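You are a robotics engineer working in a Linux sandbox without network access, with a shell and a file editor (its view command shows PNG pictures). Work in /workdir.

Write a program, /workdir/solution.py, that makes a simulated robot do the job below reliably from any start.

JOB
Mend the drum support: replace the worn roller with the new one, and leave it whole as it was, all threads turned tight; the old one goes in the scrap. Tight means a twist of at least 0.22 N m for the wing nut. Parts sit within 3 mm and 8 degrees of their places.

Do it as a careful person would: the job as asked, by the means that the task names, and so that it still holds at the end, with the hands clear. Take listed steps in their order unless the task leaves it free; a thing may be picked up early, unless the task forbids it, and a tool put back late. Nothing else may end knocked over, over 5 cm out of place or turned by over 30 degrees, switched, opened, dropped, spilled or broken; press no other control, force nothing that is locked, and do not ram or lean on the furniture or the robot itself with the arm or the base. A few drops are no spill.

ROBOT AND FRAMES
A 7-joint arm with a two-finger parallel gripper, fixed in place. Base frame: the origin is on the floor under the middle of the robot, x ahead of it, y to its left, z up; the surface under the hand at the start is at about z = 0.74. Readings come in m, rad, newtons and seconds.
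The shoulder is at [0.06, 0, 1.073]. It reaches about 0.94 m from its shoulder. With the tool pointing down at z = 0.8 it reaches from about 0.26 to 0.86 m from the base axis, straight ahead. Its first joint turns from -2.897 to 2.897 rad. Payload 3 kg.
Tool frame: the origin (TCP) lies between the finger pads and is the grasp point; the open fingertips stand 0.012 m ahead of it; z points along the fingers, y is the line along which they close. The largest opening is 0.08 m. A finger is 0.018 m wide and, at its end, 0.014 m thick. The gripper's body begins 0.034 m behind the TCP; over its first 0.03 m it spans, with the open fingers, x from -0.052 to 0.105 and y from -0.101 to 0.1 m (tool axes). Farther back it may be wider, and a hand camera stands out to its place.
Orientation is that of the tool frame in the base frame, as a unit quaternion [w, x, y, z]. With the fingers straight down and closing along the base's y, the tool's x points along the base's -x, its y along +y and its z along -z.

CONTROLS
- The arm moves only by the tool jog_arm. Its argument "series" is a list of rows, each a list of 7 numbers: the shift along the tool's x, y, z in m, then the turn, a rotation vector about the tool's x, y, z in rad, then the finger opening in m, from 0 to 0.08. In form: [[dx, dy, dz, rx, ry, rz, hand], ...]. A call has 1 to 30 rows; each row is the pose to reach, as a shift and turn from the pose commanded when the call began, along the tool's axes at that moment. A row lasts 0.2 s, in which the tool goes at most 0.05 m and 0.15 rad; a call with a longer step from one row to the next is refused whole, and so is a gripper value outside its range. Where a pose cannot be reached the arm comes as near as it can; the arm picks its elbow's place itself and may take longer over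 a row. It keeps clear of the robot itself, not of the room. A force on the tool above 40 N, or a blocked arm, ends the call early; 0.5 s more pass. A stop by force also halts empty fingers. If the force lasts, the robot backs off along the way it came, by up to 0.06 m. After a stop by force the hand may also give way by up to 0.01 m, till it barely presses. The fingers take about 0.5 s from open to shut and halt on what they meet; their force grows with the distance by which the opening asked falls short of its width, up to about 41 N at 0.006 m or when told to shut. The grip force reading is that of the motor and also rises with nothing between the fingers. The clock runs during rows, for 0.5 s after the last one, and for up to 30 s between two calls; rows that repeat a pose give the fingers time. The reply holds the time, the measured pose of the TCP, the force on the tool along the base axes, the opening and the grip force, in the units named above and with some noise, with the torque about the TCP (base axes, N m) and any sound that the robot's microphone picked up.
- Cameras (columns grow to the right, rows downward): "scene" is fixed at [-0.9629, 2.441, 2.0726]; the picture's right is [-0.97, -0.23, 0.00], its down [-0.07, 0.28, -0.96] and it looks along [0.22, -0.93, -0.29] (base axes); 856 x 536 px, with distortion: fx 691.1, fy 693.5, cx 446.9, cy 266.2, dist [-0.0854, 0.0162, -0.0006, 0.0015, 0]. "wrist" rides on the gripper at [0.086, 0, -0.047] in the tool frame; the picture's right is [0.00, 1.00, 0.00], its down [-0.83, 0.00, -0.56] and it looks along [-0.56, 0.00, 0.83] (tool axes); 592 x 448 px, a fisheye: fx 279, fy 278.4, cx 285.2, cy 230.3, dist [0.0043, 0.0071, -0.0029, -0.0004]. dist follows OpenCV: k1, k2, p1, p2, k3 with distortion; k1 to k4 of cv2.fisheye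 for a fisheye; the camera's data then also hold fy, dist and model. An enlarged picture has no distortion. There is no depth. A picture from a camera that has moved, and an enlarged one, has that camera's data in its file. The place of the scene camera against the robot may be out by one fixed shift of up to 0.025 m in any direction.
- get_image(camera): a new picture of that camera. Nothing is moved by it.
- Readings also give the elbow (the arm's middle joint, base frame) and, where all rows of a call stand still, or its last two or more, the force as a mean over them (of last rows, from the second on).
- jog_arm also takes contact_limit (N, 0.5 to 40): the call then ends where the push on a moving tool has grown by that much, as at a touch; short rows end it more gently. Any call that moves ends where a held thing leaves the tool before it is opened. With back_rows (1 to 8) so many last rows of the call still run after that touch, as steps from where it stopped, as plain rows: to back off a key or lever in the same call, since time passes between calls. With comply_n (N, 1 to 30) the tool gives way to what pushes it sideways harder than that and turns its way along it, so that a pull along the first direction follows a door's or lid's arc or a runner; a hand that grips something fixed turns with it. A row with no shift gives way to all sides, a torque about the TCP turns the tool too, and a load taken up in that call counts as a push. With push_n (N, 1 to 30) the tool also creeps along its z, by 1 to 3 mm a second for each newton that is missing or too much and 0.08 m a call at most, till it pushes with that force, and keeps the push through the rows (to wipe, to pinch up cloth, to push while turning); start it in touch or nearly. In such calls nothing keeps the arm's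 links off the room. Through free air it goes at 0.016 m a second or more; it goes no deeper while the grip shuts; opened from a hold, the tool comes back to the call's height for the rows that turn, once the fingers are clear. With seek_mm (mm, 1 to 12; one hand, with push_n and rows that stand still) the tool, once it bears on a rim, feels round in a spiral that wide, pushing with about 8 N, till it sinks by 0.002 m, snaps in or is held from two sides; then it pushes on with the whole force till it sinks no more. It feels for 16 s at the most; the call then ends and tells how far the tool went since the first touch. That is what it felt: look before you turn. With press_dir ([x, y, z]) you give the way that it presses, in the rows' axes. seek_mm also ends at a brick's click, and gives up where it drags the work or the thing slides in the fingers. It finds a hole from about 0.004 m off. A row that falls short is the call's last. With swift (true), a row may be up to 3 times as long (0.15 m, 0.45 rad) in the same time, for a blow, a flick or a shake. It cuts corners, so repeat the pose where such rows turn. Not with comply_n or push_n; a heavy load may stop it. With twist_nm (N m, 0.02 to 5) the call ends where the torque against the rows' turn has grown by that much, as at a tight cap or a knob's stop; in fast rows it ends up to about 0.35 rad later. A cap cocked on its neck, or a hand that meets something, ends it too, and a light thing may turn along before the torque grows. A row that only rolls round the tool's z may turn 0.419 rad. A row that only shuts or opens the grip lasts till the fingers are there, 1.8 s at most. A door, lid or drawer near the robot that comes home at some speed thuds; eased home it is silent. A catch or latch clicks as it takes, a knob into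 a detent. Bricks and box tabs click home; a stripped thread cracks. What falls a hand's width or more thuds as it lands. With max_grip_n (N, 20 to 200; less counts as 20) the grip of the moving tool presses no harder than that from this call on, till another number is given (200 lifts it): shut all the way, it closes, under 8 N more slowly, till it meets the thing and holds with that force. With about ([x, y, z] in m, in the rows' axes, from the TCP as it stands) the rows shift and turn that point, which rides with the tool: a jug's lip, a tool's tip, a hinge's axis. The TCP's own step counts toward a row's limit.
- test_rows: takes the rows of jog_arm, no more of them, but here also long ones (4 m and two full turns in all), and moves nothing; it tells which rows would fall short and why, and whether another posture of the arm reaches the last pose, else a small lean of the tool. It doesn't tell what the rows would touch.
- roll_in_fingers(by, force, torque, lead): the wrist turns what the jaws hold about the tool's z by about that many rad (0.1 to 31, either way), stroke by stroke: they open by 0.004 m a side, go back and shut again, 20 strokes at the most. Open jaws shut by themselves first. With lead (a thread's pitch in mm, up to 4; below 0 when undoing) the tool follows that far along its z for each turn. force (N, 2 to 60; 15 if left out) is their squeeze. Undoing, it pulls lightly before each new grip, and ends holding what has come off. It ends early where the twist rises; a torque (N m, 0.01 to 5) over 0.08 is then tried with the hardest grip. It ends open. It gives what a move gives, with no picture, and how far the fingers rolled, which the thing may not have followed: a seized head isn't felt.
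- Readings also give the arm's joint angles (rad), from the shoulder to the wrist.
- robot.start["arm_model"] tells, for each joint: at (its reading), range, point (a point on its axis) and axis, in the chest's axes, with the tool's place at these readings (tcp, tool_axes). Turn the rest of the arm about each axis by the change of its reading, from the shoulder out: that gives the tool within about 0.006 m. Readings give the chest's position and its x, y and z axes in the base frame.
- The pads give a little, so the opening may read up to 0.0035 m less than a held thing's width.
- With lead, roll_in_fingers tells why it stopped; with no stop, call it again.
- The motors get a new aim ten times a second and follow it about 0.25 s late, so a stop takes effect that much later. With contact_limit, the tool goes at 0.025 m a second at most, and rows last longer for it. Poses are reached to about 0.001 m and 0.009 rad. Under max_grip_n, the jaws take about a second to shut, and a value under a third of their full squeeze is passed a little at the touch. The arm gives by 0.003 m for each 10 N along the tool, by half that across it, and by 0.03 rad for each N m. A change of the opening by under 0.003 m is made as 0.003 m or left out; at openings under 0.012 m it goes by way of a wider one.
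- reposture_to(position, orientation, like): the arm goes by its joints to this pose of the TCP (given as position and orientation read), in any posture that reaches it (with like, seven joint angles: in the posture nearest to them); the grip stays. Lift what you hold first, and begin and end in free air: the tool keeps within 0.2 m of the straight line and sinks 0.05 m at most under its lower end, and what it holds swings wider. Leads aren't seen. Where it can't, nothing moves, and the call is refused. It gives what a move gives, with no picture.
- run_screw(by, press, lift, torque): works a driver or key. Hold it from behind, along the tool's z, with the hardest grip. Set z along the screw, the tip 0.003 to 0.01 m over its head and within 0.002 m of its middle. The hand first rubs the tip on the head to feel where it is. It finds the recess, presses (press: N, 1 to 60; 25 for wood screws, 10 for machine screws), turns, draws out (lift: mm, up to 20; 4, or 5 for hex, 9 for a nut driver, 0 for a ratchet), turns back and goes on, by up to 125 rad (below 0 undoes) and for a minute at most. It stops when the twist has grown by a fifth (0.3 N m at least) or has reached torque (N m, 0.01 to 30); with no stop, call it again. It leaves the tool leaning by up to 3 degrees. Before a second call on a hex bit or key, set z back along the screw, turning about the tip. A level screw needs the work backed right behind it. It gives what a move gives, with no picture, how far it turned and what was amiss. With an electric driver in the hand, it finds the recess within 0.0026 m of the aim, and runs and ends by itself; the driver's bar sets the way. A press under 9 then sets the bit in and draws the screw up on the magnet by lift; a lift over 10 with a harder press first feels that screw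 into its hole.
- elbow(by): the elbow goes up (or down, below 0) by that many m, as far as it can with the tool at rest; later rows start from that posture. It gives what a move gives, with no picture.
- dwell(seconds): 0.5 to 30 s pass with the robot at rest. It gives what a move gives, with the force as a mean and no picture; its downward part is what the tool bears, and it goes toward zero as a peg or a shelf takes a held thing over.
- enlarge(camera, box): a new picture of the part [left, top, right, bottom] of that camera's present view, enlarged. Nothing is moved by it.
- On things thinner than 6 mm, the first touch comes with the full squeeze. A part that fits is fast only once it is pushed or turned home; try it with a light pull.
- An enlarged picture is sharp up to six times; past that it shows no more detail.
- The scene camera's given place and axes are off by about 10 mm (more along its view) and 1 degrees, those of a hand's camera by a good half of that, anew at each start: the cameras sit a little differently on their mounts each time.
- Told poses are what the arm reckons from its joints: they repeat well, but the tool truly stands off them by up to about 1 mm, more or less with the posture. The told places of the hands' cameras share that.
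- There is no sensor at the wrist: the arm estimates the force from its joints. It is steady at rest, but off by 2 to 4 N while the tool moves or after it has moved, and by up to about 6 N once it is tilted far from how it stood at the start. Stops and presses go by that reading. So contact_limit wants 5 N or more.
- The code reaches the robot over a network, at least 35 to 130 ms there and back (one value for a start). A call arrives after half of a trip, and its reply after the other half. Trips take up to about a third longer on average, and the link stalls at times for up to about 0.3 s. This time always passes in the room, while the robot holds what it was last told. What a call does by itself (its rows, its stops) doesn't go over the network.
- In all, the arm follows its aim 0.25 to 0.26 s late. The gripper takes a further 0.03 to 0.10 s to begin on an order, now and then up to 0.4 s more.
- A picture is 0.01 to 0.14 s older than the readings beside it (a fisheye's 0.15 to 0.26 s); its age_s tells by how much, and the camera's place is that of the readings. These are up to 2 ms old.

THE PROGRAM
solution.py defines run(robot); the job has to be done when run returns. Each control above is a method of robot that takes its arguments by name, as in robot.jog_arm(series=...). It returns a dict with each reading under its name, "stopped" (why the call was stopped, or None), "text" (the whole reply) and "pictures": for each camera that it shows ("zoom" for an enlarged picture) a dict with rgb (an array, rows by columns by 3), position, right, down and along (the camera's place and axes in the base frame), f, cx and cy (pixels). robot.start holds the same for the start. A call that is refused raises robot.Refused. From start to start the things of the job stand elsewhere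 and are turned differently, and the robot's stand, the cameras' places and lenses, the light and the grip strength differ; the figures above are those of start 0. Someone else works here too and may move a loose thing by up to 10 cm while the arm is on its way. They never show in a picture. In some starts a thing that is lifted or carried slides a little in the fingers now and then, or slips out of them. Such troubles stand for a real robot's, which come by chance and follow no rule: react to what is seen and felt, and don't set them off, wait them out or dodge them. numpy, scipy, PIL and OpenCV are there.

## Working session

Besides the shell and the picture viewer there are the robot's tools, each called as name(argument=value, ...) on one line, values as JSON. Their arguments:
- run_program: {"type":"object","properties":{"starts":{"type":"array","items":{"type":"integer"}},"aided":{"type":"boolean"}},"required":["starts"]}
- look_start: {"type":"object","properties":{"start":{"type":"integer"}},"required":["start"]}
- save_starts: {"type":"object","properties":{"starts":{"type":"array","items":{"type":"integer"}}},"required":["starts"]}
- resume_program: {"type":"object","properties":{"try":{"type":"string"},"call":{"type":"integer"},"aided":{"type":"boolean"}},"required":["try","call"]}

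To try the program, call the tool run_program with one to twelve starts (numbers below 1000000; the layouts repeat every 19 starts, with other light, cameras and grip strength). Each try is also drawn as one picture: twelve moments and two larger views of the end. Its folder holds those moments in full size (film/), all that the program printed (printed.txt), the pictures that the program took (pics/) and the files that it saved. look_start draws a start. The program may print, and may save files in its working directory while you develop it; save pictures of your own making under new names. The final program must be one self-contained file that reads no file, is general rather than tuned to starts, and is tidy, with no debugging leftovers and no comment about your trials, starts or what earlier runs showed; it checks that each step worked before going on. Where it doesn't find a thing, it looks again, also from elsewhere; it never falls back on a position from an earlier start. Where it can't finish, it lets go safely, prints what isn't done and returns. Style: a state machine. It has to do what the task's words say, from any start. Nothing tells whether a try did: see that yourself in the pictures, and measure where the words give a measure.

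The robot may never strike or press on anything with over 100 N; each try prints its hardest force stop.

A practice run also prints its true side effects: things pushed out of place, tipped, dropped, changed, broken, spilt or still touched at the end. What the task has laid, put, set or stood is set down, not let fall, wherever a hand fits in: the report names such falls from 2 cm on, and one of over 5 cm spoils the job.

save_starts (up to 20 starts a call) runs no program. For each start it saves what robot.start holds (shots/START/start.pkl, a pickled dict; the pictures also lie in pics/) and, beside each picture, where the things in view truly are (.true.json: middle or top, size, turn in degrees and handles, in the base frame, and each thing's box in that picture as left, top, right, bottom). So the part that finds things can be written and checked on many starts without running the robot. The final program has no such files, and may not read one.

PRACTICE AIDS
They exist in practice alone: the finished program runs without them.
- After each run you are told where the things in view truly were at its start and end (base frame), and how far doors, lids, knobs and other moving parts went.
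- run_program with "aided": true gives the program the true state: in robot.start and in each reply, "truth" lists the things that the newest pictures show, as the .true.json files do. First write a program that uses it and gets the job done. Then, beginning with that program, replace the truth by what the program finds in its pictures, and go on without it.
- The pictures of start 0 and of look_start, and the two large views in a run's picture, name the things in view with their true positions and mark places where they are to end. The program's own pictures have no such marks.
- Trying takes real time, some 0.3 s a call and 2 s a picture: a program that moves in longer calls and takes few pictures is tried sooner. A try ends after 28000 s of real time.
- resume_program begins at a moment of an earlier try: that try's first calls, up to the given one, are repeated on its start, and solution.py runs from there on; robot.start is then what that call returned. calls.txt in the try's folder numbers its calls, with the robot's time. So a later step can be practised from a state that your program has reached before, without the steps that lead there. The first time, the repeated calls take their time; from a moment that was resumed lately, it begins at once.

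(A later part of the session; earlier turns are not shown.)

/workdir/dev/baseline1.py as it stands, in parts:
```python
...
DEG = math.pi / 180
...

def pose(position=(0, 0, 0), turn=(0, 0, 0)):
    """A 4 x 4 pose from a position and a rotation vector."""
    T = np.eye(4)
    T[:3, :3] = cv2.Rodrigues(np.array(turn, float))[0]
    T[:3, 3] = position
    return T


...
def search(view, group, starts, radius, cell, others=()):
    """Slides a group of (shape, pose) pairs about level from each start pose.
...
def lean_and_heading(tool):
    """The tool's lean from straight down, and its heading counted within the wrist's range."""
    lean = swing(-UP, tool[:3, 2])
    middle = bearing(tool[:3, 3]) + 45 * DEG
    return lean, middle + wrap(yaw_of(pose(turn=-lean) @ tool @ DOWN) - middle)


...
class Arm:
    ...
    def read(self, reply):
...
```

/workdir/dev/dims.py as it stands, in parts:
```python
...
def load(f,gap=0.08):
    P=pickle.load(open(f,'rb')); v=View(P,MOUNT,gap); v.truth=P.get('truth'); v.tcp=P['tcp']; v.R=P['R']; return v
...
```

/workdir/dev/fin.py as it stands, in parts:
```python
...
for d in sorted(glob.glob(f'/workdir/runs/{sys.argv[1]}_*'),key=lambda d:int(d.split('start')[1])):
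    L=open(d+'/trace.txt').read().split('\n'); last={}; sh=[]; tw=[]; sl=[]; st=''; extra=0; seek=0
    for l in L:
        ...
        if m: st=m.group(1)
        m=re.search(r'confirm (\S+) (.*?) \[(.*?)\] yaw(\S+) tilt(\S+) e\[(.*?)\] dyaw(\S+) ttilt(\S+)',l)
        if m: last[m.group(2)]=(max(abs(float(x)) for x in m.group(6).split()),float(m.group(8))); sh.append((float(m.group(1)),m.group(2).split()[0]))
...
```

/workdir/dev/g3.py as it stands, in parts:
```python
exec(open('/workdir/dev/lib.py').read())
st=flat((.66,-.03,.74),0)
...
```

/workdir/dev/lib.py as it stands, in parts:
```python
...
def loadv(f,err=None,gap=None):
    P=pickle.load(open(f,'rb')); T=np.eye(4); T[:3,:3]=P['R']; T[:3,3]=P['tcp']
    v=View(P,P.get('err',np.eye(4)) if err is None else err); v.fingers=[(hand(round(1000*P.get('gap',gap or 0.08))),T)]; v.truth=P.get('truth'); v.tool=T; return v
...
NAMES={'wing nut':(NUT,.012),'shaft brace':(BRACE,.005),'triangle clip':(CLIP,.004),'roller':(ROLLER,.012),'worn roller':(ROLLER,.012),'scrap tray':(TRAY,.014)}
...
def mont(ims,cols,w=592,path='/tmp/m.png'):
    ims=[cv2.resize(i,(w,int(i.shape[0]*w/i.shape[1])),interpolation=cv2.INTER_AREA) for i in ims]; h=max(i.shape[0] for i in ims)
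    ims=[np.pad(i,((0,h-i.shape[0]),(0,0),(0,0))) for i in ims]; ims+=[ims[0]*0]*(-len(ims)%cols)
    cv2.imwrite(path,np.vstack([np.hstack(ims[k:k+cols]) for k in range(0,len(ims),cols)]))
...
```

View /tmp/m.png

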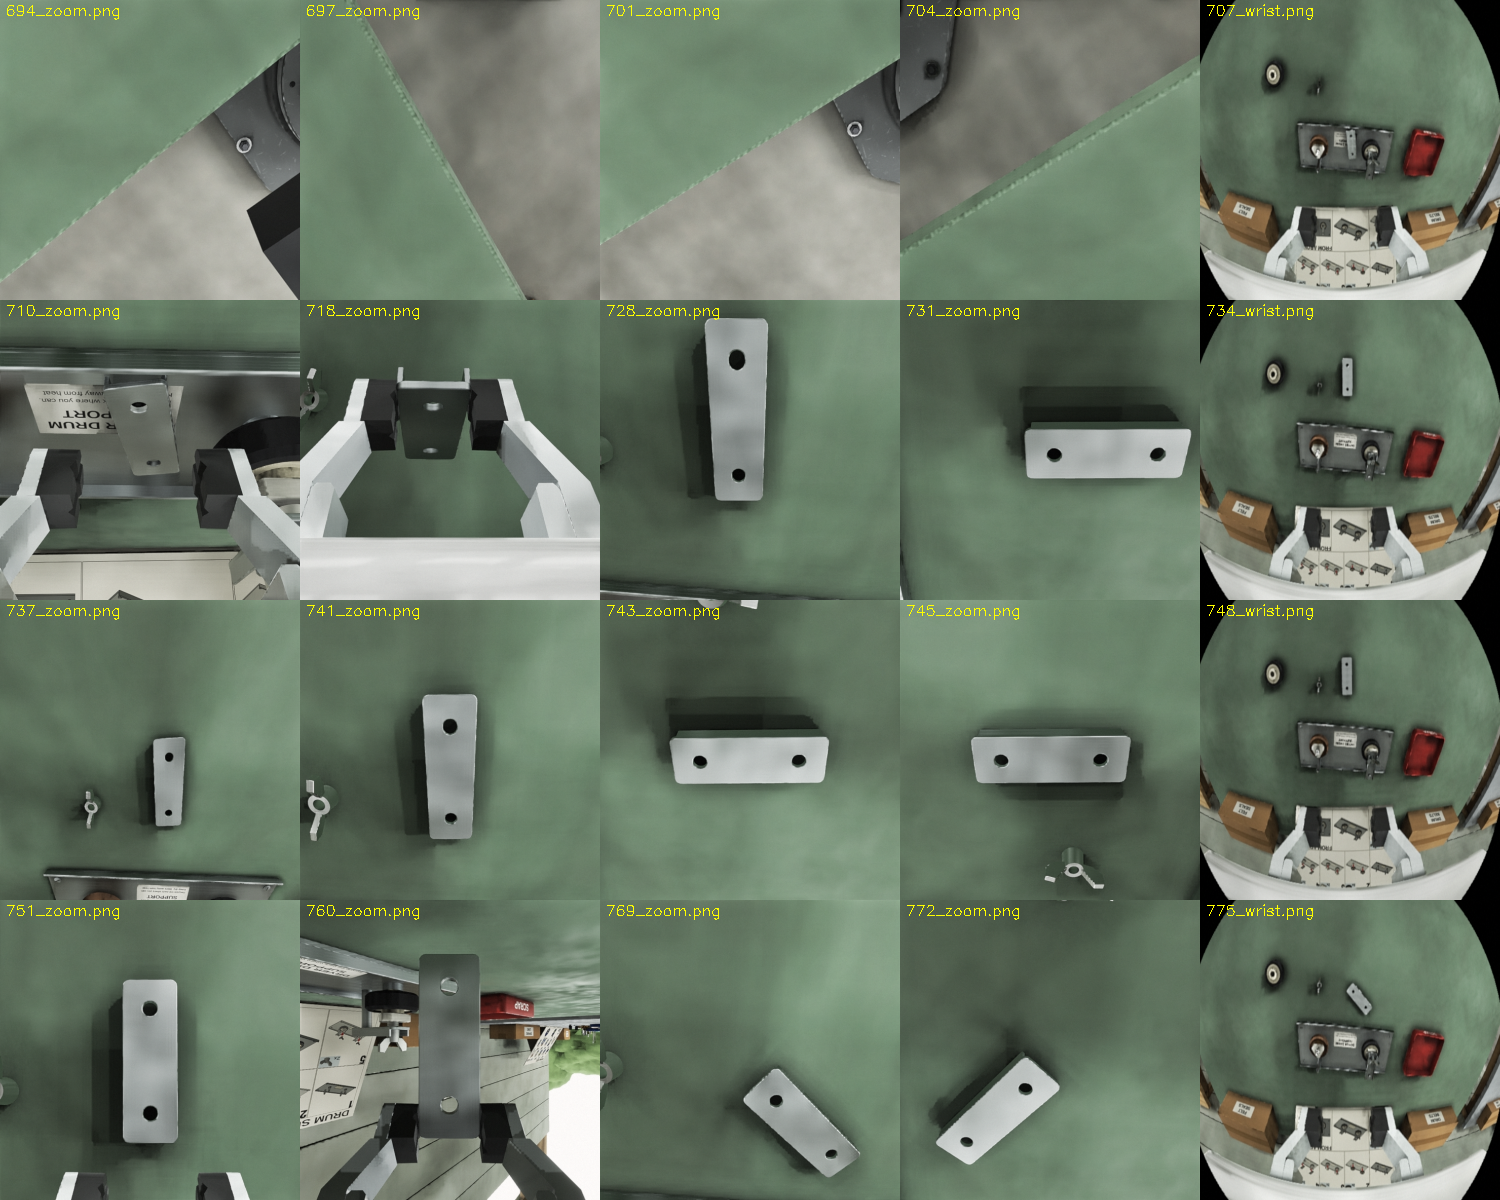

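```bash
cd /workdir && python3 - <<'E'
exec(open('/workdir/dev/lib.py').read())
fs=sorted(glob.glob('runs/029_start101/pics/*.png'),key=lambda f:int(os.path.basename(f).split('_')[0]))
ims=[]
for f in fs[26:36]+fs[371:381]:
    im=cv2.imread(f); im=cv2.resize(im,(300,300)); cv2.putText(im,os.path.basename(f),(5,15),0,.5,(0,255,255),1); ims.append(im)
mont(ims,5,300)
import collections
T=collections.defaultdict(list); F=collections.defaultdict(list)
for d in glob.glob('runs/02[4-8]_*'):
    for l in open(d+'/trace.txt'):
        m=re.search(r'confirm (\S+) (.*?) \[(.*?)\] yaw(\S+) tilt(\S+) e\[(.*?)\] dyaw(\S+) ttilt(\S+)',l)
        if m:
            e=max(abs(float(x)) for x in m.group(6).split()); tt=float(m.group(8)); t=float(m.group(5))
            (T if e<5 else F)[m.group(2)].append((float(m.group(1)),round(t),round(tt),round(e)))
        else:
            m=re.search(r'confirm (\S+) (.*?) \[(.*?)\] yaw(\S+) tilt(\S+)',l)
            if m: F[m.group(2)].append((float(m.group(1)),round(float(m.group(5))),-1,-1))
for k in T: print(k,len(T[k]),'true low',sorted(T[k])[:12],'\n   false',len(F[k]),sorted(F[k])[::-1][:12])
E
```

```text
scrap tray 67 true low [(0.46, 1, 0, 2), (0.48, 2, 0, 2), (0.52, 2, 0, 3), (0.52, 2, 0, 4), (0.56, 1, 0, 4), (0.58, 2, 0, 3), (0.58, 2, 0, 3), (0.59, 2, 0, 5), (0.61, 2, 0, 1), (0.63, 1, 0, 1), (0.63, 2, 0, 2), (0.66, 2, 0, 1)] 
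   false 1 [(0.59, 3, 0, 8)]
new roller 121 true low [(0.63, 2, 0, 1), (0.64, 0, 0, 1), (0.68, 0, 0, 0), (0.68, 1, 0, 1), (0.7, 1, 0, 0), (0.72, 0, 0, 0), (0.73, 0, 0, 1), (0.73, 1, 0, 0), (0.74, 1, 0, 1), (0.75, 0, 0, 1), (0.75, 0, 0, 1), (0.75, 0, 0, 1)] 
   false 0 []
wing nut 195 true low [(0.66, 93, 94, 0), (0.68, 92, 94, 1), (0.68, 96, 94, 1), (0.69, 93, 94, 1), (0.7, 0, 0, 1), (0.7, 92, 94, 1), (0.72, 53, 54, 1), (0.72, 96, 94, 1), (0.72, 132, 133, 0), (0.73, 53, 54, 1), (0.73, 94, 94, 0), (0.73, 94, 94, 1)] 
   false 10 [(0.86, 0, 0, 159), (0.4, 110, 54, 108), (0.37, 90, 0, 54), (0.36, 89, 54, 44), (0.29, 78, 54, 36), (0.29, 74, 54, 17), (0.28, 4, 94, 93), (0.25, 96, 54, 87), (0.25, 3, 94, 16), (0.19, 117, 54, 39)]
brace 162 true low [(0.66, 0, 0, 1), (0.66, 4, 0, 1), (0.7, 0, 0, 1), (0.7, 0, 0, 1), (0.71, 0, 0, 0), (0.71, 1, 0, 0), (0.71, 1, 0, 1), (0.72, 0, 0, 0), (0.72, 1, 0, 1), (0.73, 1, 0, 1), (0.74, 0, 0, 1), (0.74, 0, 0, 1)] 
   false 15 [(0.91, 0, 0, 144), (0.9, 0, 0, 144), (0.83, 17, 0, 73), (0.82, 17, 0, 148), (0.82, 0, 0, 159), (0.55, 161, 0, 149), (0.47, 165, 0, 149), (0.43, 79, 0, 90), (0.3, 2, 11, 60), (0.28, 74, 0, 82), (0.28, 71, 0, 99), (0.25, 13, 14, 13)]
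clip 175 true low [(0.63, 1, 180, 1), (0.64, 1, 180, 5), (0.66, 2, 180, 1), (0.66, 3, 180, 1), (0.67, 1, 180, 4), (0.67, 2, 180, 1), (0.69, 3, 180, 2), (0.7, 2, 180, 5), (0.72, 2, 0, 1), (0.74, 1, 180, 3), (0.76, 1, 180, 1), (0.76, 2, 180, 1)] 
   false 13 [(0.95, 0, 0, 5), (0.94, 0, 180, 5), (0.93, 0, 180, 5), (0.92, 1, 0, 5), (0.92, 0, 180, 17), (0.9, 1, 0, 5), (0.9, 1, 0, 5), (0.89, 0, 0, 6), (0.87, 1, 0, 5), (0.79, 1, 0, 5), (0.76, 3, 0, 159), (0.69, 1, 180, 8)]
worn roller 123 true low [(0.62, 1, 0, 0), (0.63, 0, 0, 1), (0.63, 1, 0, 1), (0.66, 1, 0, 0), (0.69, 0, 0, 1), (0.71, 1, 0, 1), (0.72, 1, 0, 1), (0.73, 0, 0, 1), (0.74, 0, 0, 0), (0.74, 1, 0, 1), (0.76, 1, 0, 1), (0.77, 1, 0, 1)] 
   false 0 []
```

View /tmp/m.png

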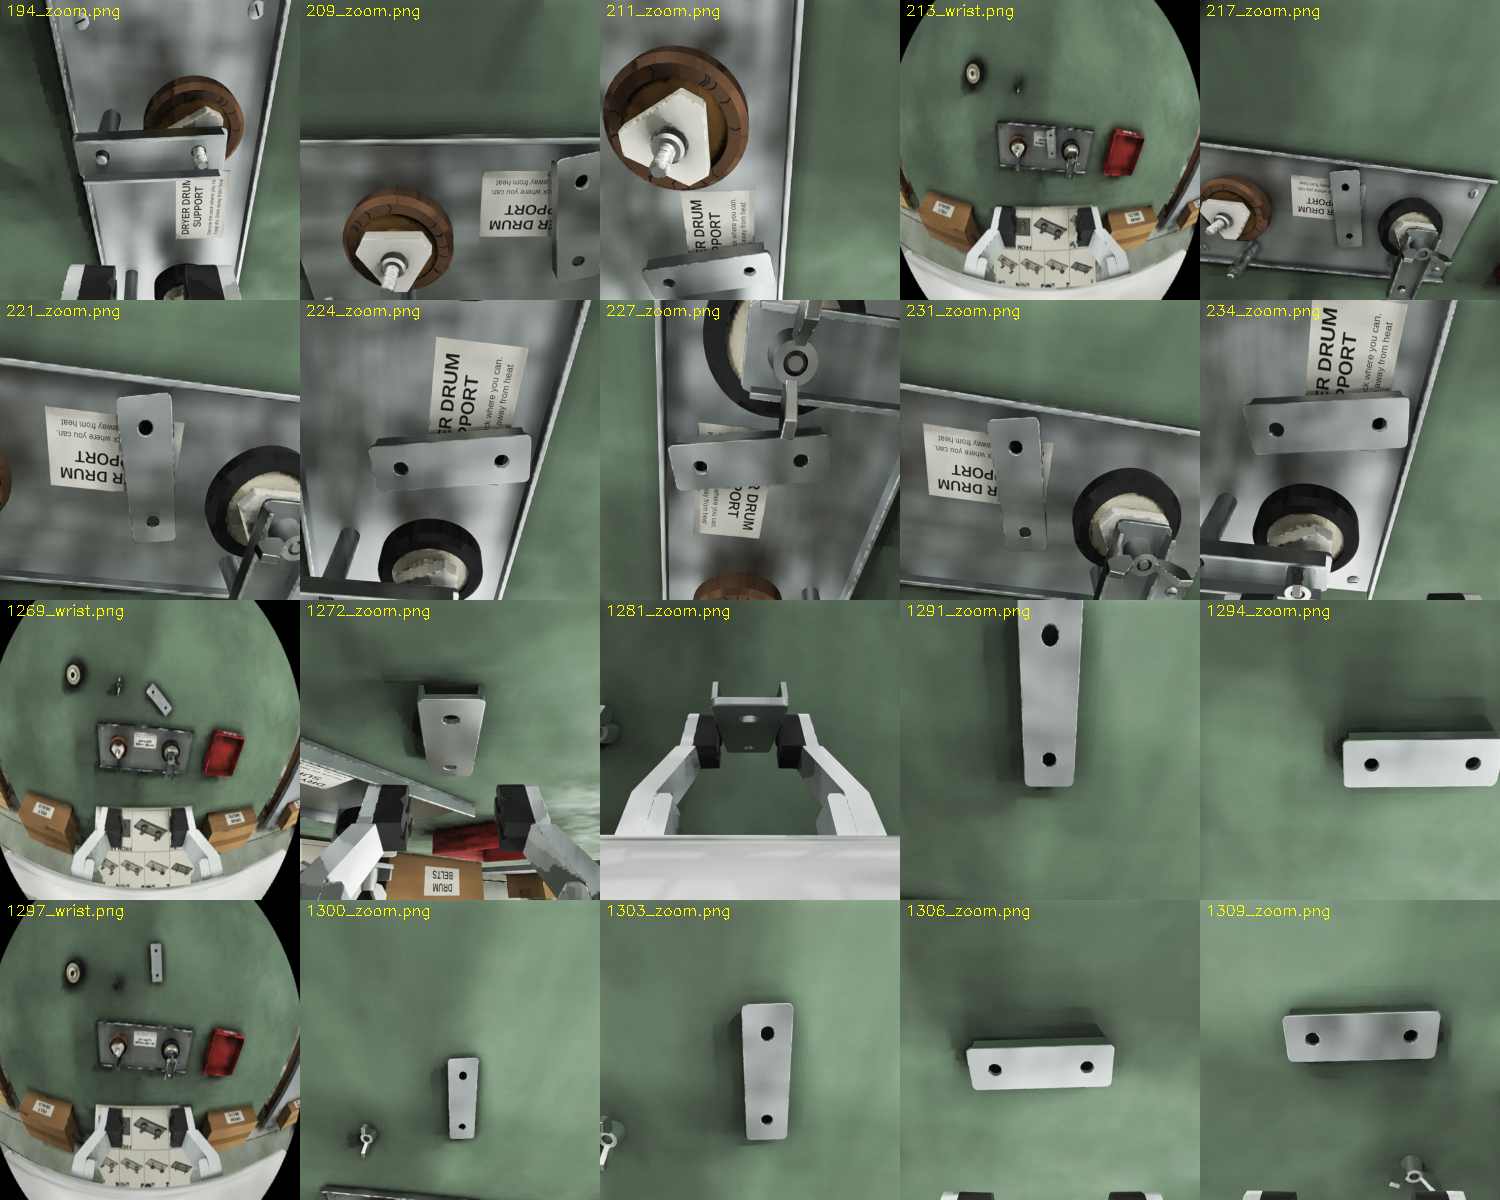

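```bash
cd /workdir && python3 - <<'E'
exec(open('/workdir/dev/lib.py').read())
fs=sorted(glob.glob('runs/029_start101/pics/*.png'),key=lambda f:int(os.path.basename(f).split('_')[0]))
ims=[]
for f in fs[381:393]:
    im=cv2.imread(f); im=cv2.resize(im,(300,300)); cv2.putText(im,os.path.basename(f),(5,15),0,.5,(0,255,255),1); ims.append(im)
mont(ims,4,300)
for n in ('710','718','751','760','1272','1281'):
    j=json.load(open(glob.glob(f'runs/029_start101/pics/{n}_*.json')[0])); print(n,j['position'],j['along'], round(math.degrees(math.acos(-j['along'][2]))))
for f in fs[381:393]:
    j=json.load(open(f[:-3]+'json')); print(os.path.basename(f),j['position'],j['along'], round(math.degrees(math.acos(-j['along'][2]))))
print(j)
E
sed -n '686,712p' runs/029_start101/calls.txt | tr '\n' '|'
```

```text
710 [0.5243, 0.0611, 0.8266] [0.6987, 0.0184, -0.7153] 44
718 [0.508, 0.0428, 0.9325] [-0.3533, -0.0352, -0.9348] 21
751 [0.5115, 0.0434, 0.8726] [-0.0122, -0.0014, -0.9999] 1
760 [0.4574, -0.0279, 0.7957] [0.6274, 0.7786, -0.0127] 89
1272 [0.4726, -0.0085, 0.8027] [0.5049, 0.6357, -0.5838] 54
1281 [0.4981, 0.068, 0.9063] [-0.3502, -0.0516, -0.9353] 21
1312_zoom.png [0.4195, 0.0556, 0.8982] [0.5605, 0.0866, -0.8237] 35
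1315_zoom.png [0.4817, -0.015, 0.8972] [-0.0813, 0.5526, -0.8294] 34
1319_zoom.png [0.4558, 0.1432, 0.898] [0.0886, -0.5551, -0.8271] 34
1322_wrist.png [0.4307, 0.0313, 1.1199] [0.5589, 0.0429, -0.8282] 34
1325_zoom.png [0.5043, 0.0688, 0.8754] [-0.2695, -0.0457, -0.9619] 16
1337_zoom.png [0.4655, 0.0463, 0.8974] [0.5597, 0.0599, -0.8265] 34
1340_zoom.png [0.5243, -0.0271, 0.8972] [-0.057, 0.5603, -0.8263] 34
1343_wrist.png [0.4313, 0.0307, 1.1197] [0.5606, 0.0447, -0.827] 34
1346_zoom.png [0.4218, -0.0171, 0.9198] [0.5616, -0.0231, -0.8271] 34
1349_zoom.png [0.4049, 0.0023, 0.8985] [0.5606, 0.0038, -0.8281] 34
1352_zoom.png [0.4559, -0.0773, 0.8973] [-0.0052, 0.5591, -0.8291] 34
1355_wrist.png [0.4309, 0.0303, 1.1201] [0.5611, 0.0443, -0.8266] 34
{'position': [0.4309, 0.0303, 1.1201], 'right': [-0.0819, 0.9966, -0.0021], 'down': [0.8238, 0.0688, 0.5628], 'along': [0.5611, 0.0443, -0.8266], 'f': 279.0, 'cx': 285.2, 'cy': 230.3, 'fy': 278.4, 'dist': [0.0043, 0.0071, -0.0029, -0.0004], 'model': 'fisheye', 'age_s': 0.202}
686 1397.1 s jog_arm|687 1398.1 s jog_arm|688 1398.6 s enlarge|689 1399.4 s jog_arm|690 1400.2 s jog_arm|691 1404.5 s jog_arm|692 1405.5 s jog_arm|693 1407.5 s jog_arm|694 1409.2 s jog_arm|695 1413.3 s jog_arm|696 1414.4 s jog_arm|697 1414.9 s enlarge|698 1415.9 s jog_arm|699 1418.4 s jog_arm|700 1419.6 s jog_arm|701 1420.5 s jog_arm|702 1421.7 s jog_arm|703 1422.4 s jog_arm|704 1425.6 s jog_arm|705 1426.3 s jog_arm|706 1426.9 s enlarge|707 1430.1 s jog_arm|708 1430.9 s jog_arm|709 1431.4 s enlarge|710 1434.7 s jog_arm|711 1435.4 s jog_arm|712 1436.0 s get_image|
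```

View /tmp/m.png

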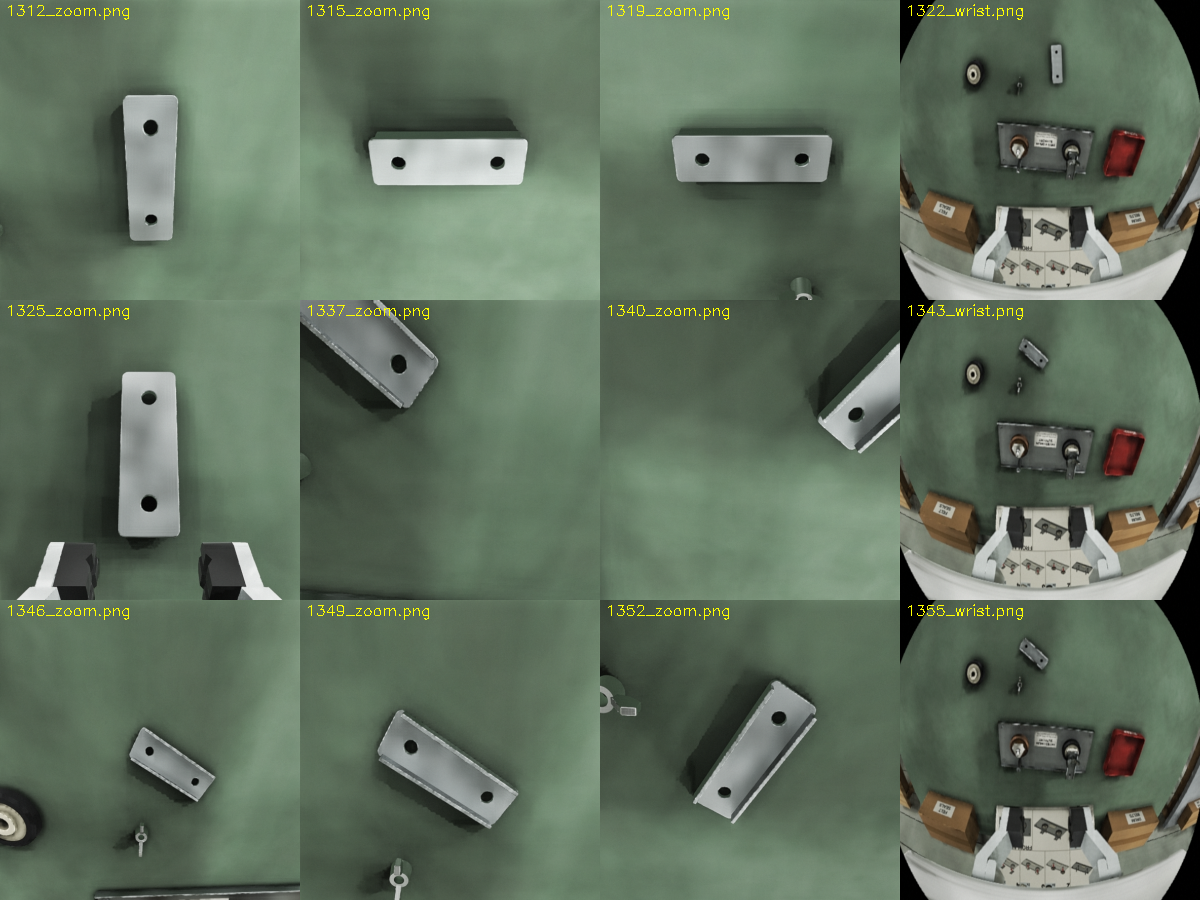

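```bash
cd /workdir && grep -n -E "MISHAP|INJECTED|held|^pick|confirm|match|pic " runs/028_start71/trace.txt | sed -n '/INJECTED/,$p' | grep -n "" | awk -F: '{ $1=""; print }' | cut -c1-170 | grep -A14 -m2 -B12 "landed" | head -60
```

```text
 241       pic 67 call 350
 249       pic 68 call 361
 250     match 0.015 ['0.86 new roller [0.6299 0.4452 0.7625] yaw-15 tilt0.1 e[ 0.9  0.2 -1.5] dyaw0.3 ttilt0']
 252       pic 69 call 364
 253   confirm 0.74 new roller [0.6296 0.4451 0.7633] yaw-16 tilt0.6 e[ 0.6  0.1 -0.7] dyaw0.3 ttilt0
 257       pic 70 call 367
 258     match 0.015 ['0.94 clip [0.5197 0.3136 0.7424] yaw-173 tilt0.7 e[-3.3 -2.4 -1.6] dyaw-0.3 ttilt0', '0.92 clip [0.5239 0.3168 0.7427] yaw67 tilt0.3 e[ 0.9  0.8 -1
 260       pic 71 call 370
 261   confirm 0.92 clip [0.5194 0.3136 0.7433] yaw-173 tilt0.3 e[-3.6 -2.4 -0.7] dyaw-0.1 ttilt0
 263 pick_clip call 370 t555.0 p[0.5207 0.3212 0.8497] gap0.0685 push-0.7
 264       pic 72 call 373
 265     match 0.006 ['0.95 clip [0.5236 0.3166 0.7437] yaw67 tilt0.0 e[ 0.6  0.6 -0.3] dyaw0.0 ttilt0']
 269 MISHAP the fingers have landed on something
 271       pic 73 call 381
 272     match 0.015 ['0.94 clip [0.5197 0.3137 0.7428] yaw-173 tilt0.3 e[-3.3 -2.3 -1.2] dyaw-0.3 ttilt0', '0.93 clip [0.524  0.3169 0.7428] yaw67 tilt0.3 e[ 1.   0.9 -1
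 274       pic 74 call 384
 275   confirm 0.89 clip [0.5194 0.3134 0.7437] yaw-173 tilt0.7 e[-3.6 -2.6 -0.3] dyaw-0.3 ttilt0
 277 pick_clip call 384 t573.1 p[0.5193 0.3212 0.8498] gap0.0525 push-0.2
 278       pic 75 call 387
 279     match 0.006 ['0.95 clip [0.5235 0.3165 0.7437] yaw67 tilt0.0 e[ 0.5  0.5 -0.3] dyaw-0.1 ttilt0']
 283 MISHAP the fingers have landed on something
 285       pic 76 call 395
 286     match 0.015 ['0.93 clip [0.5239 0.3167 0.7429] yaw67 tilt0.4 e[ 0.9  0.7 -1.1] dyaw-0.1 ttilt0', '0.93 clip [0.5197 0.3135 0.7428] yaw-173 tilt0.5 e[-3.3 -2.5 -1
 288       pic 77 call 398
 289   confirm 0.9 clip [0.5237 0.3166 0.7436] yaw67 tilt0.7 e[ 0.7  0.6 -0.4] dyaw-0.2 ttilt0
 291 pick_clip call 398 t591.4 p[0.5201 0.3216 0.85  ] gap0.0525 push-1.1
 292       pic 78 call 401
 293     match 0.006 ['0.95 clip [0.5235 0.3166 0.7437] yaw67 tilt0.0 e[ 0.5  0.6 -0.3] dyaw-0.1 ttilt0']
 297 MISHAP the fingers have landed on something
 299       pic 79 call 410
 300     match 0.015 ['0.93 clip [0.5242 0.3169 0.7423] yaw67 tilt0.4 e[ 1.2  0.9 -1.7] dyaw-0.2 ttilt0', '0.93 clip [0.52   0.3137 0.7422] yaw-173 tilt0.5 e[-3.  -2.3 -1
 302       pic 80 call 413
 303   confirm 0.92 clip [0.5238 0.3167 0.7433] yaw67 tilt0.6 e[ 0.8  0.7 -0.7] dyaw-0.1 ttilt0
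 305 pick_clip call 413 t610.5 p[0.5191 0.3219 0.8504] gap0.0525 push1.0
 306       pic 81 call 416
```

```bash
cd /workdir && python3 - <<'E'
exec(open('/workdir/dev/lib.py').read())
ims=[]
for k in (66,67,68,69,70,72):
    f=glob.glob(f'runs/028_start71/{k:03d}_*.pkl')[0]; v=loadv(f); im=cv2.resize(v.rgb[...,::-1],(450,450)); cv2.putText(im,os.path.basename(f),(5,15),0,.5,(0,255,255),1); ims.append(im)
    print(k,[(t['name'],t['centre']) for t in v.truth if 'centre' in t and t['centre'][2]<.76 and t['name'] in NAMES])
mont(ims,3,450)
E
```

```text
66 [('roller', [0.421, 0.445, 0.752]), ('shaft brace', [0.57, 0.369, 0.745]), ('triangle clip', [0.523, 0.316, 0.744]), ('wing nut', [0.518, 0.343, 0.752]), ('worn roller', [0.374, 0.699, 0.756]), ('scrap tray', [0.375, 0.701, 0.754])]
67 [('shaft brace', [0.57, 0.369, 0.745]), ('triangle clip', [0.523, 0.316, 0.744]), ('wing nut', [0.518, 0.343, 0.752]), ('worn roller', [0.374, 0.699, 0.756]), ('scrap tray', [0.375, 0.701, 0.754])]
68 [('shaft brace', [0.57, 0.369, 0.745]), ('triangle clip', [0.523, 0.316, 0.744]), ('wing nut', [0.518, 0.343, 0.752]), ('worn roller', [0.374, 0.699, 0.756]), ('scrap tray', [0.375, 0.701, 0.754])]
69 [('shaft brace', [0.57, 0.369, 0.745]), ('triangle clip', [0.523, 0.316, 0.744]), ('wing nut', [0.518, 0.343, 0.752]), ('worn roller', [0.374, 0.699, 0.756]), ('scrap tray', [0.375, 0.701, 0.754])]
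70 [('shaft brace', [0.57, 0.369, 0.745]), ('triangle clip', [0.523, 0.316, 0.744]), ('wing nut', [0.518, 0.343, 0.752]), ('worn roller', [0.374, 0.699, 0.756]), ('scrap tray', [0.375, 0.701, 0.754])]
72 [('shaft brace', [0.57, 0.369, 0.745]), ('triangle clip', [0.523, 0.316, 0.744]), ('wing nut', [0.518, 0.343, 0.752]), ('worn roller', [0.374, 0.699, 0.756]), ('scrap tray', [0.375, 0.701, 0.754])]
```

View /tmp/m.png

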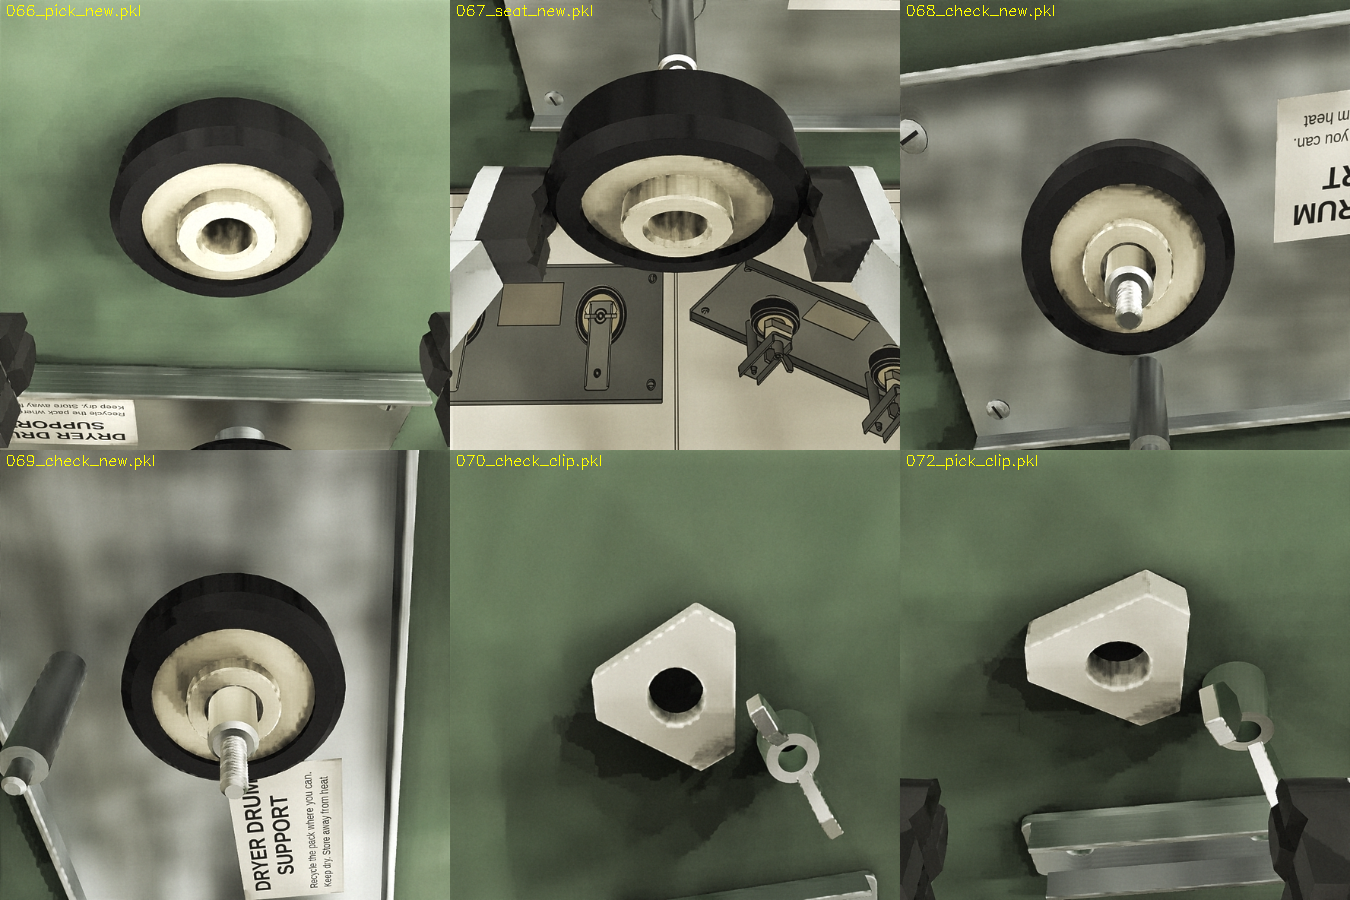

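```bash
cd /workdir && for s in 63 65 67; do echo == $s; python3 dev/sum.py 028_start$s clip | cut -c1-150 | head -40; done; grep -n -A8 "^pick_clip" runs/028_start63/trace.txt | grep -E "pic |#" | cut -c1-170 | tail -24
```

```text
== 63
DROP clip call 196 z0.8284]
  0.85 [0.6314 0.0034 0.7503] y59 t15.6/164 e0.7 after 1 max 0.0
 it could only be nudged @223
  0.87 [0.6433 -0.0022 0.7474] y156 t1.1/180 e4.7 after 1 max 0.0
 the fingers have landed on something @256
  0.7 [0.6434 -0.0018 0.7467] y155 t2.0/180 e4.6
 it is not where it was @270
  0.67 [0.6488 -0.0014 0.7467] y35 t2.4/180 e1.3
 it is not where it was @281
  0.69 [0.6488 -0.0013 0.7465] y35 t3.1/180 e1.5
 the fingers have landed on something @292
  0.76 [0.649 -0.0015 0.7475] y35 t0.7/180 e1.0
 the fingers have landed on something @307
  0.66 [0.6487 -0.0012 0.7466] y35 t3.3/180 e1.4
 it is not where it was @322
  0.76 [0.6489 -0.0014 0.7471] y35 t1.7/180 e0.9
 it is not where it was @333
  0.66 [0.6488 -0.0012 0.7467] y35 t2.2/180 e1.3
 the fingers have landed on something @344
  0.67 [0.6436 -0.002 0.7472] y155 t1.1/180 e4.4
 it could only be nudged @359
  0.63 [6.518e-01 -3.000e-04 7.472e-01] y32 t1.2/180 e0.8
 the fingers have landed on something @373
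  0.64 [0.6464 -0.0011 0.7476] y153 t1.3/180 e4.6
 the fingers have landed on something @387
== 65
DROP clip call 204 z0.8284]
  0.78 [0.61 0.5366 0.748] y158 t0.9/180 e3.6 after 1 max 0.0
 the fingers have landed on something @228
  0.79 [0.6099 0.5365 0.7479] y158 t1.0/180 e3.5
 it could only be nudged @242
  0.74 [0.6162 0.5309 0.7481] y154 t1.2/180 e3.2
 the fingers have landed on something @257
  0.87 [0.6162 0.5313 0.7478] y154 t0.6/180 e3.2
 the fingers have landed on something @272
  0.78 [0.6161 0.5312 0.7482] y154 t1.2/180 e3.1
 the fingers have landed on something @286
  0.69 [0.6215 0.5313 0.7481] y34 t1.1/180 e8.5
 it could only be nudged @300
  0.83 [0.623 0.5261 0.7479] y144 t1.1/180 e4.1
== 67
DROP clip call 201 z0.8285]
  0.85 [0.6288 -0.222 0.7506] y-80 t17.6/162 e0.4 after 1 max 0.0
 the fingers have landed on something @227
  0.79 [0.6305 -0.2171 0.7513] y43 t19.0/162 e4.9
 the fingers have landed on something @241
  0.83 [0.6306 -0.2171 0.7508] y43 t18.0/162 e4.9
 the fingers have not closed on it properly @256
  0.82 [0.6372 -0.2162 0.7472] y31 t0.5/180 e4.8 | 0.0318 False p -20 l -19 gap 0.0306
  0.93 [0.4958 -0.2959 0.7431] y116 t0.5/180 e5.1
DROP clip call 475 z0.829]
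  0.92 [0.5119 -0.2877 0.7435] y-123 t0.4/180 e16.9 after 1 max 0.0 | 0.032 True p 0 l 0 gap 0.0308
  0.76 [0.663 -0.1793 0.7801] y-0 t2.6/0 e159.3
206-      pic 60 call 310
209-      #313 t522.8 {'contact_limit': 6} p[0.6441, 0.0048, 0.7658] F[0.6, -0.2, 2.0] T-0.1 gap0.0399 stopped in row 19: the force on the tool changed b [] 
210-      #314 t524.1 {'contact_limit': 6} p[0.6442, 0.005, 0.7655] F[1.0, 0.0, 2.1] T-0.12 gap0.0399 stopped in row 3: the force on the tool changed by [] 
213-      pic 61 call 319
220-      pic 63 call 325
224-      pic 64 call 330
227-      pic 65 call 333
231-      pic 66 call 336
235-      pic 67 call 341
238-      pic 68 call 344
242-      pic 69 call 347
245-      #349 t634.8 {'contact_limit': 6} p[0.6264, 0.0038, 0.7683] F[1.2, -1.3, 1.5] T-0.2 gap0.0319 stopped in row 16: the force on the tool changed b [] 
246-      #350 t636.0 {'contact_limit': 6} p[0.6268, 0.0045, 0.7671] F[0.5, -1.0, 2.9] T-0.19 gap0.0319 stopped in row 3: the force on the tool changed by [] 
247-      #351 t637.2 {'contact_limit': 6} p[0.6267, 0.0042, 0.7666] F[0.0, -1.4, 2.4] T-0.13 gap0.0319 stopped in row 3: the force on the tool changed by [] 
257-      pic 72 call 362
260-      #365 t680.1 {'contact_limit': 6} p[0.6325, 0.0039, 0.7616] F[-1.1, -1.4, 2.6] T0.0 gap0.0319  [] 
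263-      pic 73 call 371
270-      pic 75 call 376
273-      #379 t706.2 {'contact_limit': 6} p[0.6463, 0.007, 0.7642] F[0.1, -0.1, 1.0] T-0.05 gap0.0399 stopped in row 19: the force on the tool changed b [] 
274-      #380 t707.4 {'contact_limit': 6} p[0.6463, 0.0069, 0.7645] F[1.2, -1.3, 0.8] T-0.12 gap0.0399 stopped in row 3: the force on the tool changed by [] 
277-      pic 76 call 385
284-      pic 78 call 390
287-      #392 t731.9 {'contact_limit': 6} p[0.6466, 0.0062, 0.7644] F[0.4, -1.1, 2.7] T-0.11 gap0.0399 stopped in row 16: the force on the tool changed b [] 
288-      #393 t733.2 {'contact_limit': 6} p[0.6467, 0.0063, 0.7643] F[-0.1, -0.8, 2.1] T-0.12 gap0.0399 stopped in row 4: the force on the tool changed by [] 
```

```bash
cd /workdir && python3 - <<'E'
exec(open('/workdir/dev/lib.py').read())
ims=[]
for run,ks in(('63',(59,60,63,69)),('65',None),('67',None)):
    fs=sorted(glob.glob(f'runs/028_start{run}/*_pick_clip.pkl'))[:4] if ks is None else [glob.glob(f'runs/028_start{run}/{k:03d}_*.pkl')[0] for k in ks]
    for f in fs:
        v=loadv(f); im=cv2.resize(v.rgb[...,::-1],(370,370)); cv2.putText(im,run+' '+os.path.basename(f),(5,15),0,.5,(0,255,255),1); ims.append(im)
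        l,h=lean_and_heading(v.tool); print(run,os.path.basename(f),v.tool[:3,3].round(4),'pitch',round(l@v.tool[:3,1]/DEG),'head',round(h/DEG))
mont(ims,4,370)
E
grep -h "station" runs/028_start6[357]/trace.txt | cut -c1-80; grep -E "#.*contact_limit|MISHAP" runs/028_start65/trace.txt | tail -22 | cut -c1-130
```

```text
63 059_check_clip.pkl [0.6515 0.0041 0.85  ] pitch 0 head 90
63 060_pick_clip.pkl [0.64   0.0102 0.7964] pitch -10 head -55
63 063_pick_clip.pkl [0.6581 0.0263 0.7933] pitch 20 head 75
63 069_pick_clip.pkl [0.6148 0.0066 0.7933] pitch -20 head -15
65 040_pick_clip.pkl [0.5946 0.5413 0.7956] pitch 0 head 168
65 043_pick_clip.pkl [0.5938 0.5412 0.7954] pitch 0 head 168
65 046_pick_clip.pkl [0.6204 0.5212 0.7956] pitch 20 head 144
65 049_pick_clip.pkl [0.6332 0.5085 0.796 ] pitch 20 head -46
67 039_pick_clip.pkl [ 0.629  -0.2227  0.7956] pitch 0 head 13
67 042_pick_clip.pkl [ 0.6272 -0.2221  0.7954] pitch 0 head 13
67 045_pick_clip.pkl [ 0.6231 -0.2247  0.7983] pitch 0 head -87
67 048_pick_clip.pkl [ 0.6089 -0.2202  0.7902] pitch -20 head 1
  station True [ 0.6602 -0.03    0.7399] 0.11 cam [ 0.4 -0.1  6.7] [ 0.28 -0.39 
  station True [0.6291 0.4458 0.74  ] 45.23 cam [-1.6 -4.6  6.3] [-0.06  0.1   0
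  station True [ 0.6599 -0.1794  0.74  ] 0.05 cam [ 7.5  3.6 -5.7] [-0.47  0.39 
      #149 t202.9 {'contact_limit': 6} p[0.488, 0.4066, 0.7552] F[-0.3, -0.7, 0.5] T-0.1 gap0.012 stopped in row 11: the force on 
      #150 t204.1 {'contact_limit': 6} p[0.488, 0.4066, 0.7551] F[1.0, -0.8, -1.9] T-0.19 gap0.012 stopped in row 3: the force on 
      #173 t235.0 {'contact_limit': 6} p[0.6462, 0.4639, 0.8048] F[0.0, -0.6, -1.9] T-0.05 gap0.0461  [] 
MISHAP it has slipped out of the fingers
      #202 t281.4 {'contact_limit': 6} p[0.6292, 0.4429, 0.7914] F[0.3, -0.3, -1.1] T-0.01 gap0.0516  [] 
MISHAP it has slipped out of the fingers
      #234 t340.2 {'contact_limit': 6} p[0.5945, 0.5408, 0.7642] F[-0.4, -0.6, -0.2] T0.02 gap0.0314 stopped in row 19: the force 
      #235 t341.5 {'contact_limit': 6} p[0.5944, 0.5411, 0.7642] F[0.0, 0.2, -0.2] T-0.01 gap0.0314 stopped in row 3: the force on
MISHAP the fingers have landed on something
      #247 t372.9 {'contact_limit': 6} p[0.593, 0.5414, 0.7606] F[0.5, -1.5, -1.0] T-0.02 gap0.0314  [] 
MISHAP it could only be nudged
      #263 t407.8 {'contact_limit': 6} p[0.6288, 0.5149, 0.7665] F[-0.5, -1.2, 0.2] T-0.05 gap0.054 stopped in row 19: the force o
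      #264 t409.2 {'contact_limit': 6} p[0.6292, 0.5141, 0.7665] F[0.8, -0.9, -1.1] T0.0 gap0.054 stopped in row 3: the force on t
MISHAP the fingers have landed on something
      #278 t445.1 {'contact_limit': 6} p[0.6265, 0.5155, 0.7692] F[1.8, 0.2, -1.3] T0.0 gap0.054 stopped in row 19: the force on t
      #279 t446.4 {'contact_limit': 6} p[0.6266, 0.5155, 0.7691] F[1.6, -0.5, -0.7] T-0.11 gap0.054 stopped in row 4: the force on
MISHAP the fingers have landed on something
      #291 t477.1 {'contact_limit': 6} p[0.6291, 0.5144, 0.7666] F[-0.8, -1.4, 0.1] T0.1 gap0.054 stopped in row 19: the force on 
      #292 t478.4 {'contact_limit': 6} p[0.6291, 0.5142, 0.7665] F[-1.8, -1.3, 0.7] T0.03 gap0.054 stopped in row 3: the force on 
MISHAP the fingers have landed on something
      #306 t510.8 {'contact_limit': 6} p[0.5991, 0.5344, 0.7594] F[2.0, 0.0, 0.4] T-0.05 gap0.035  [] 
MISHAP it could only be nudged
```

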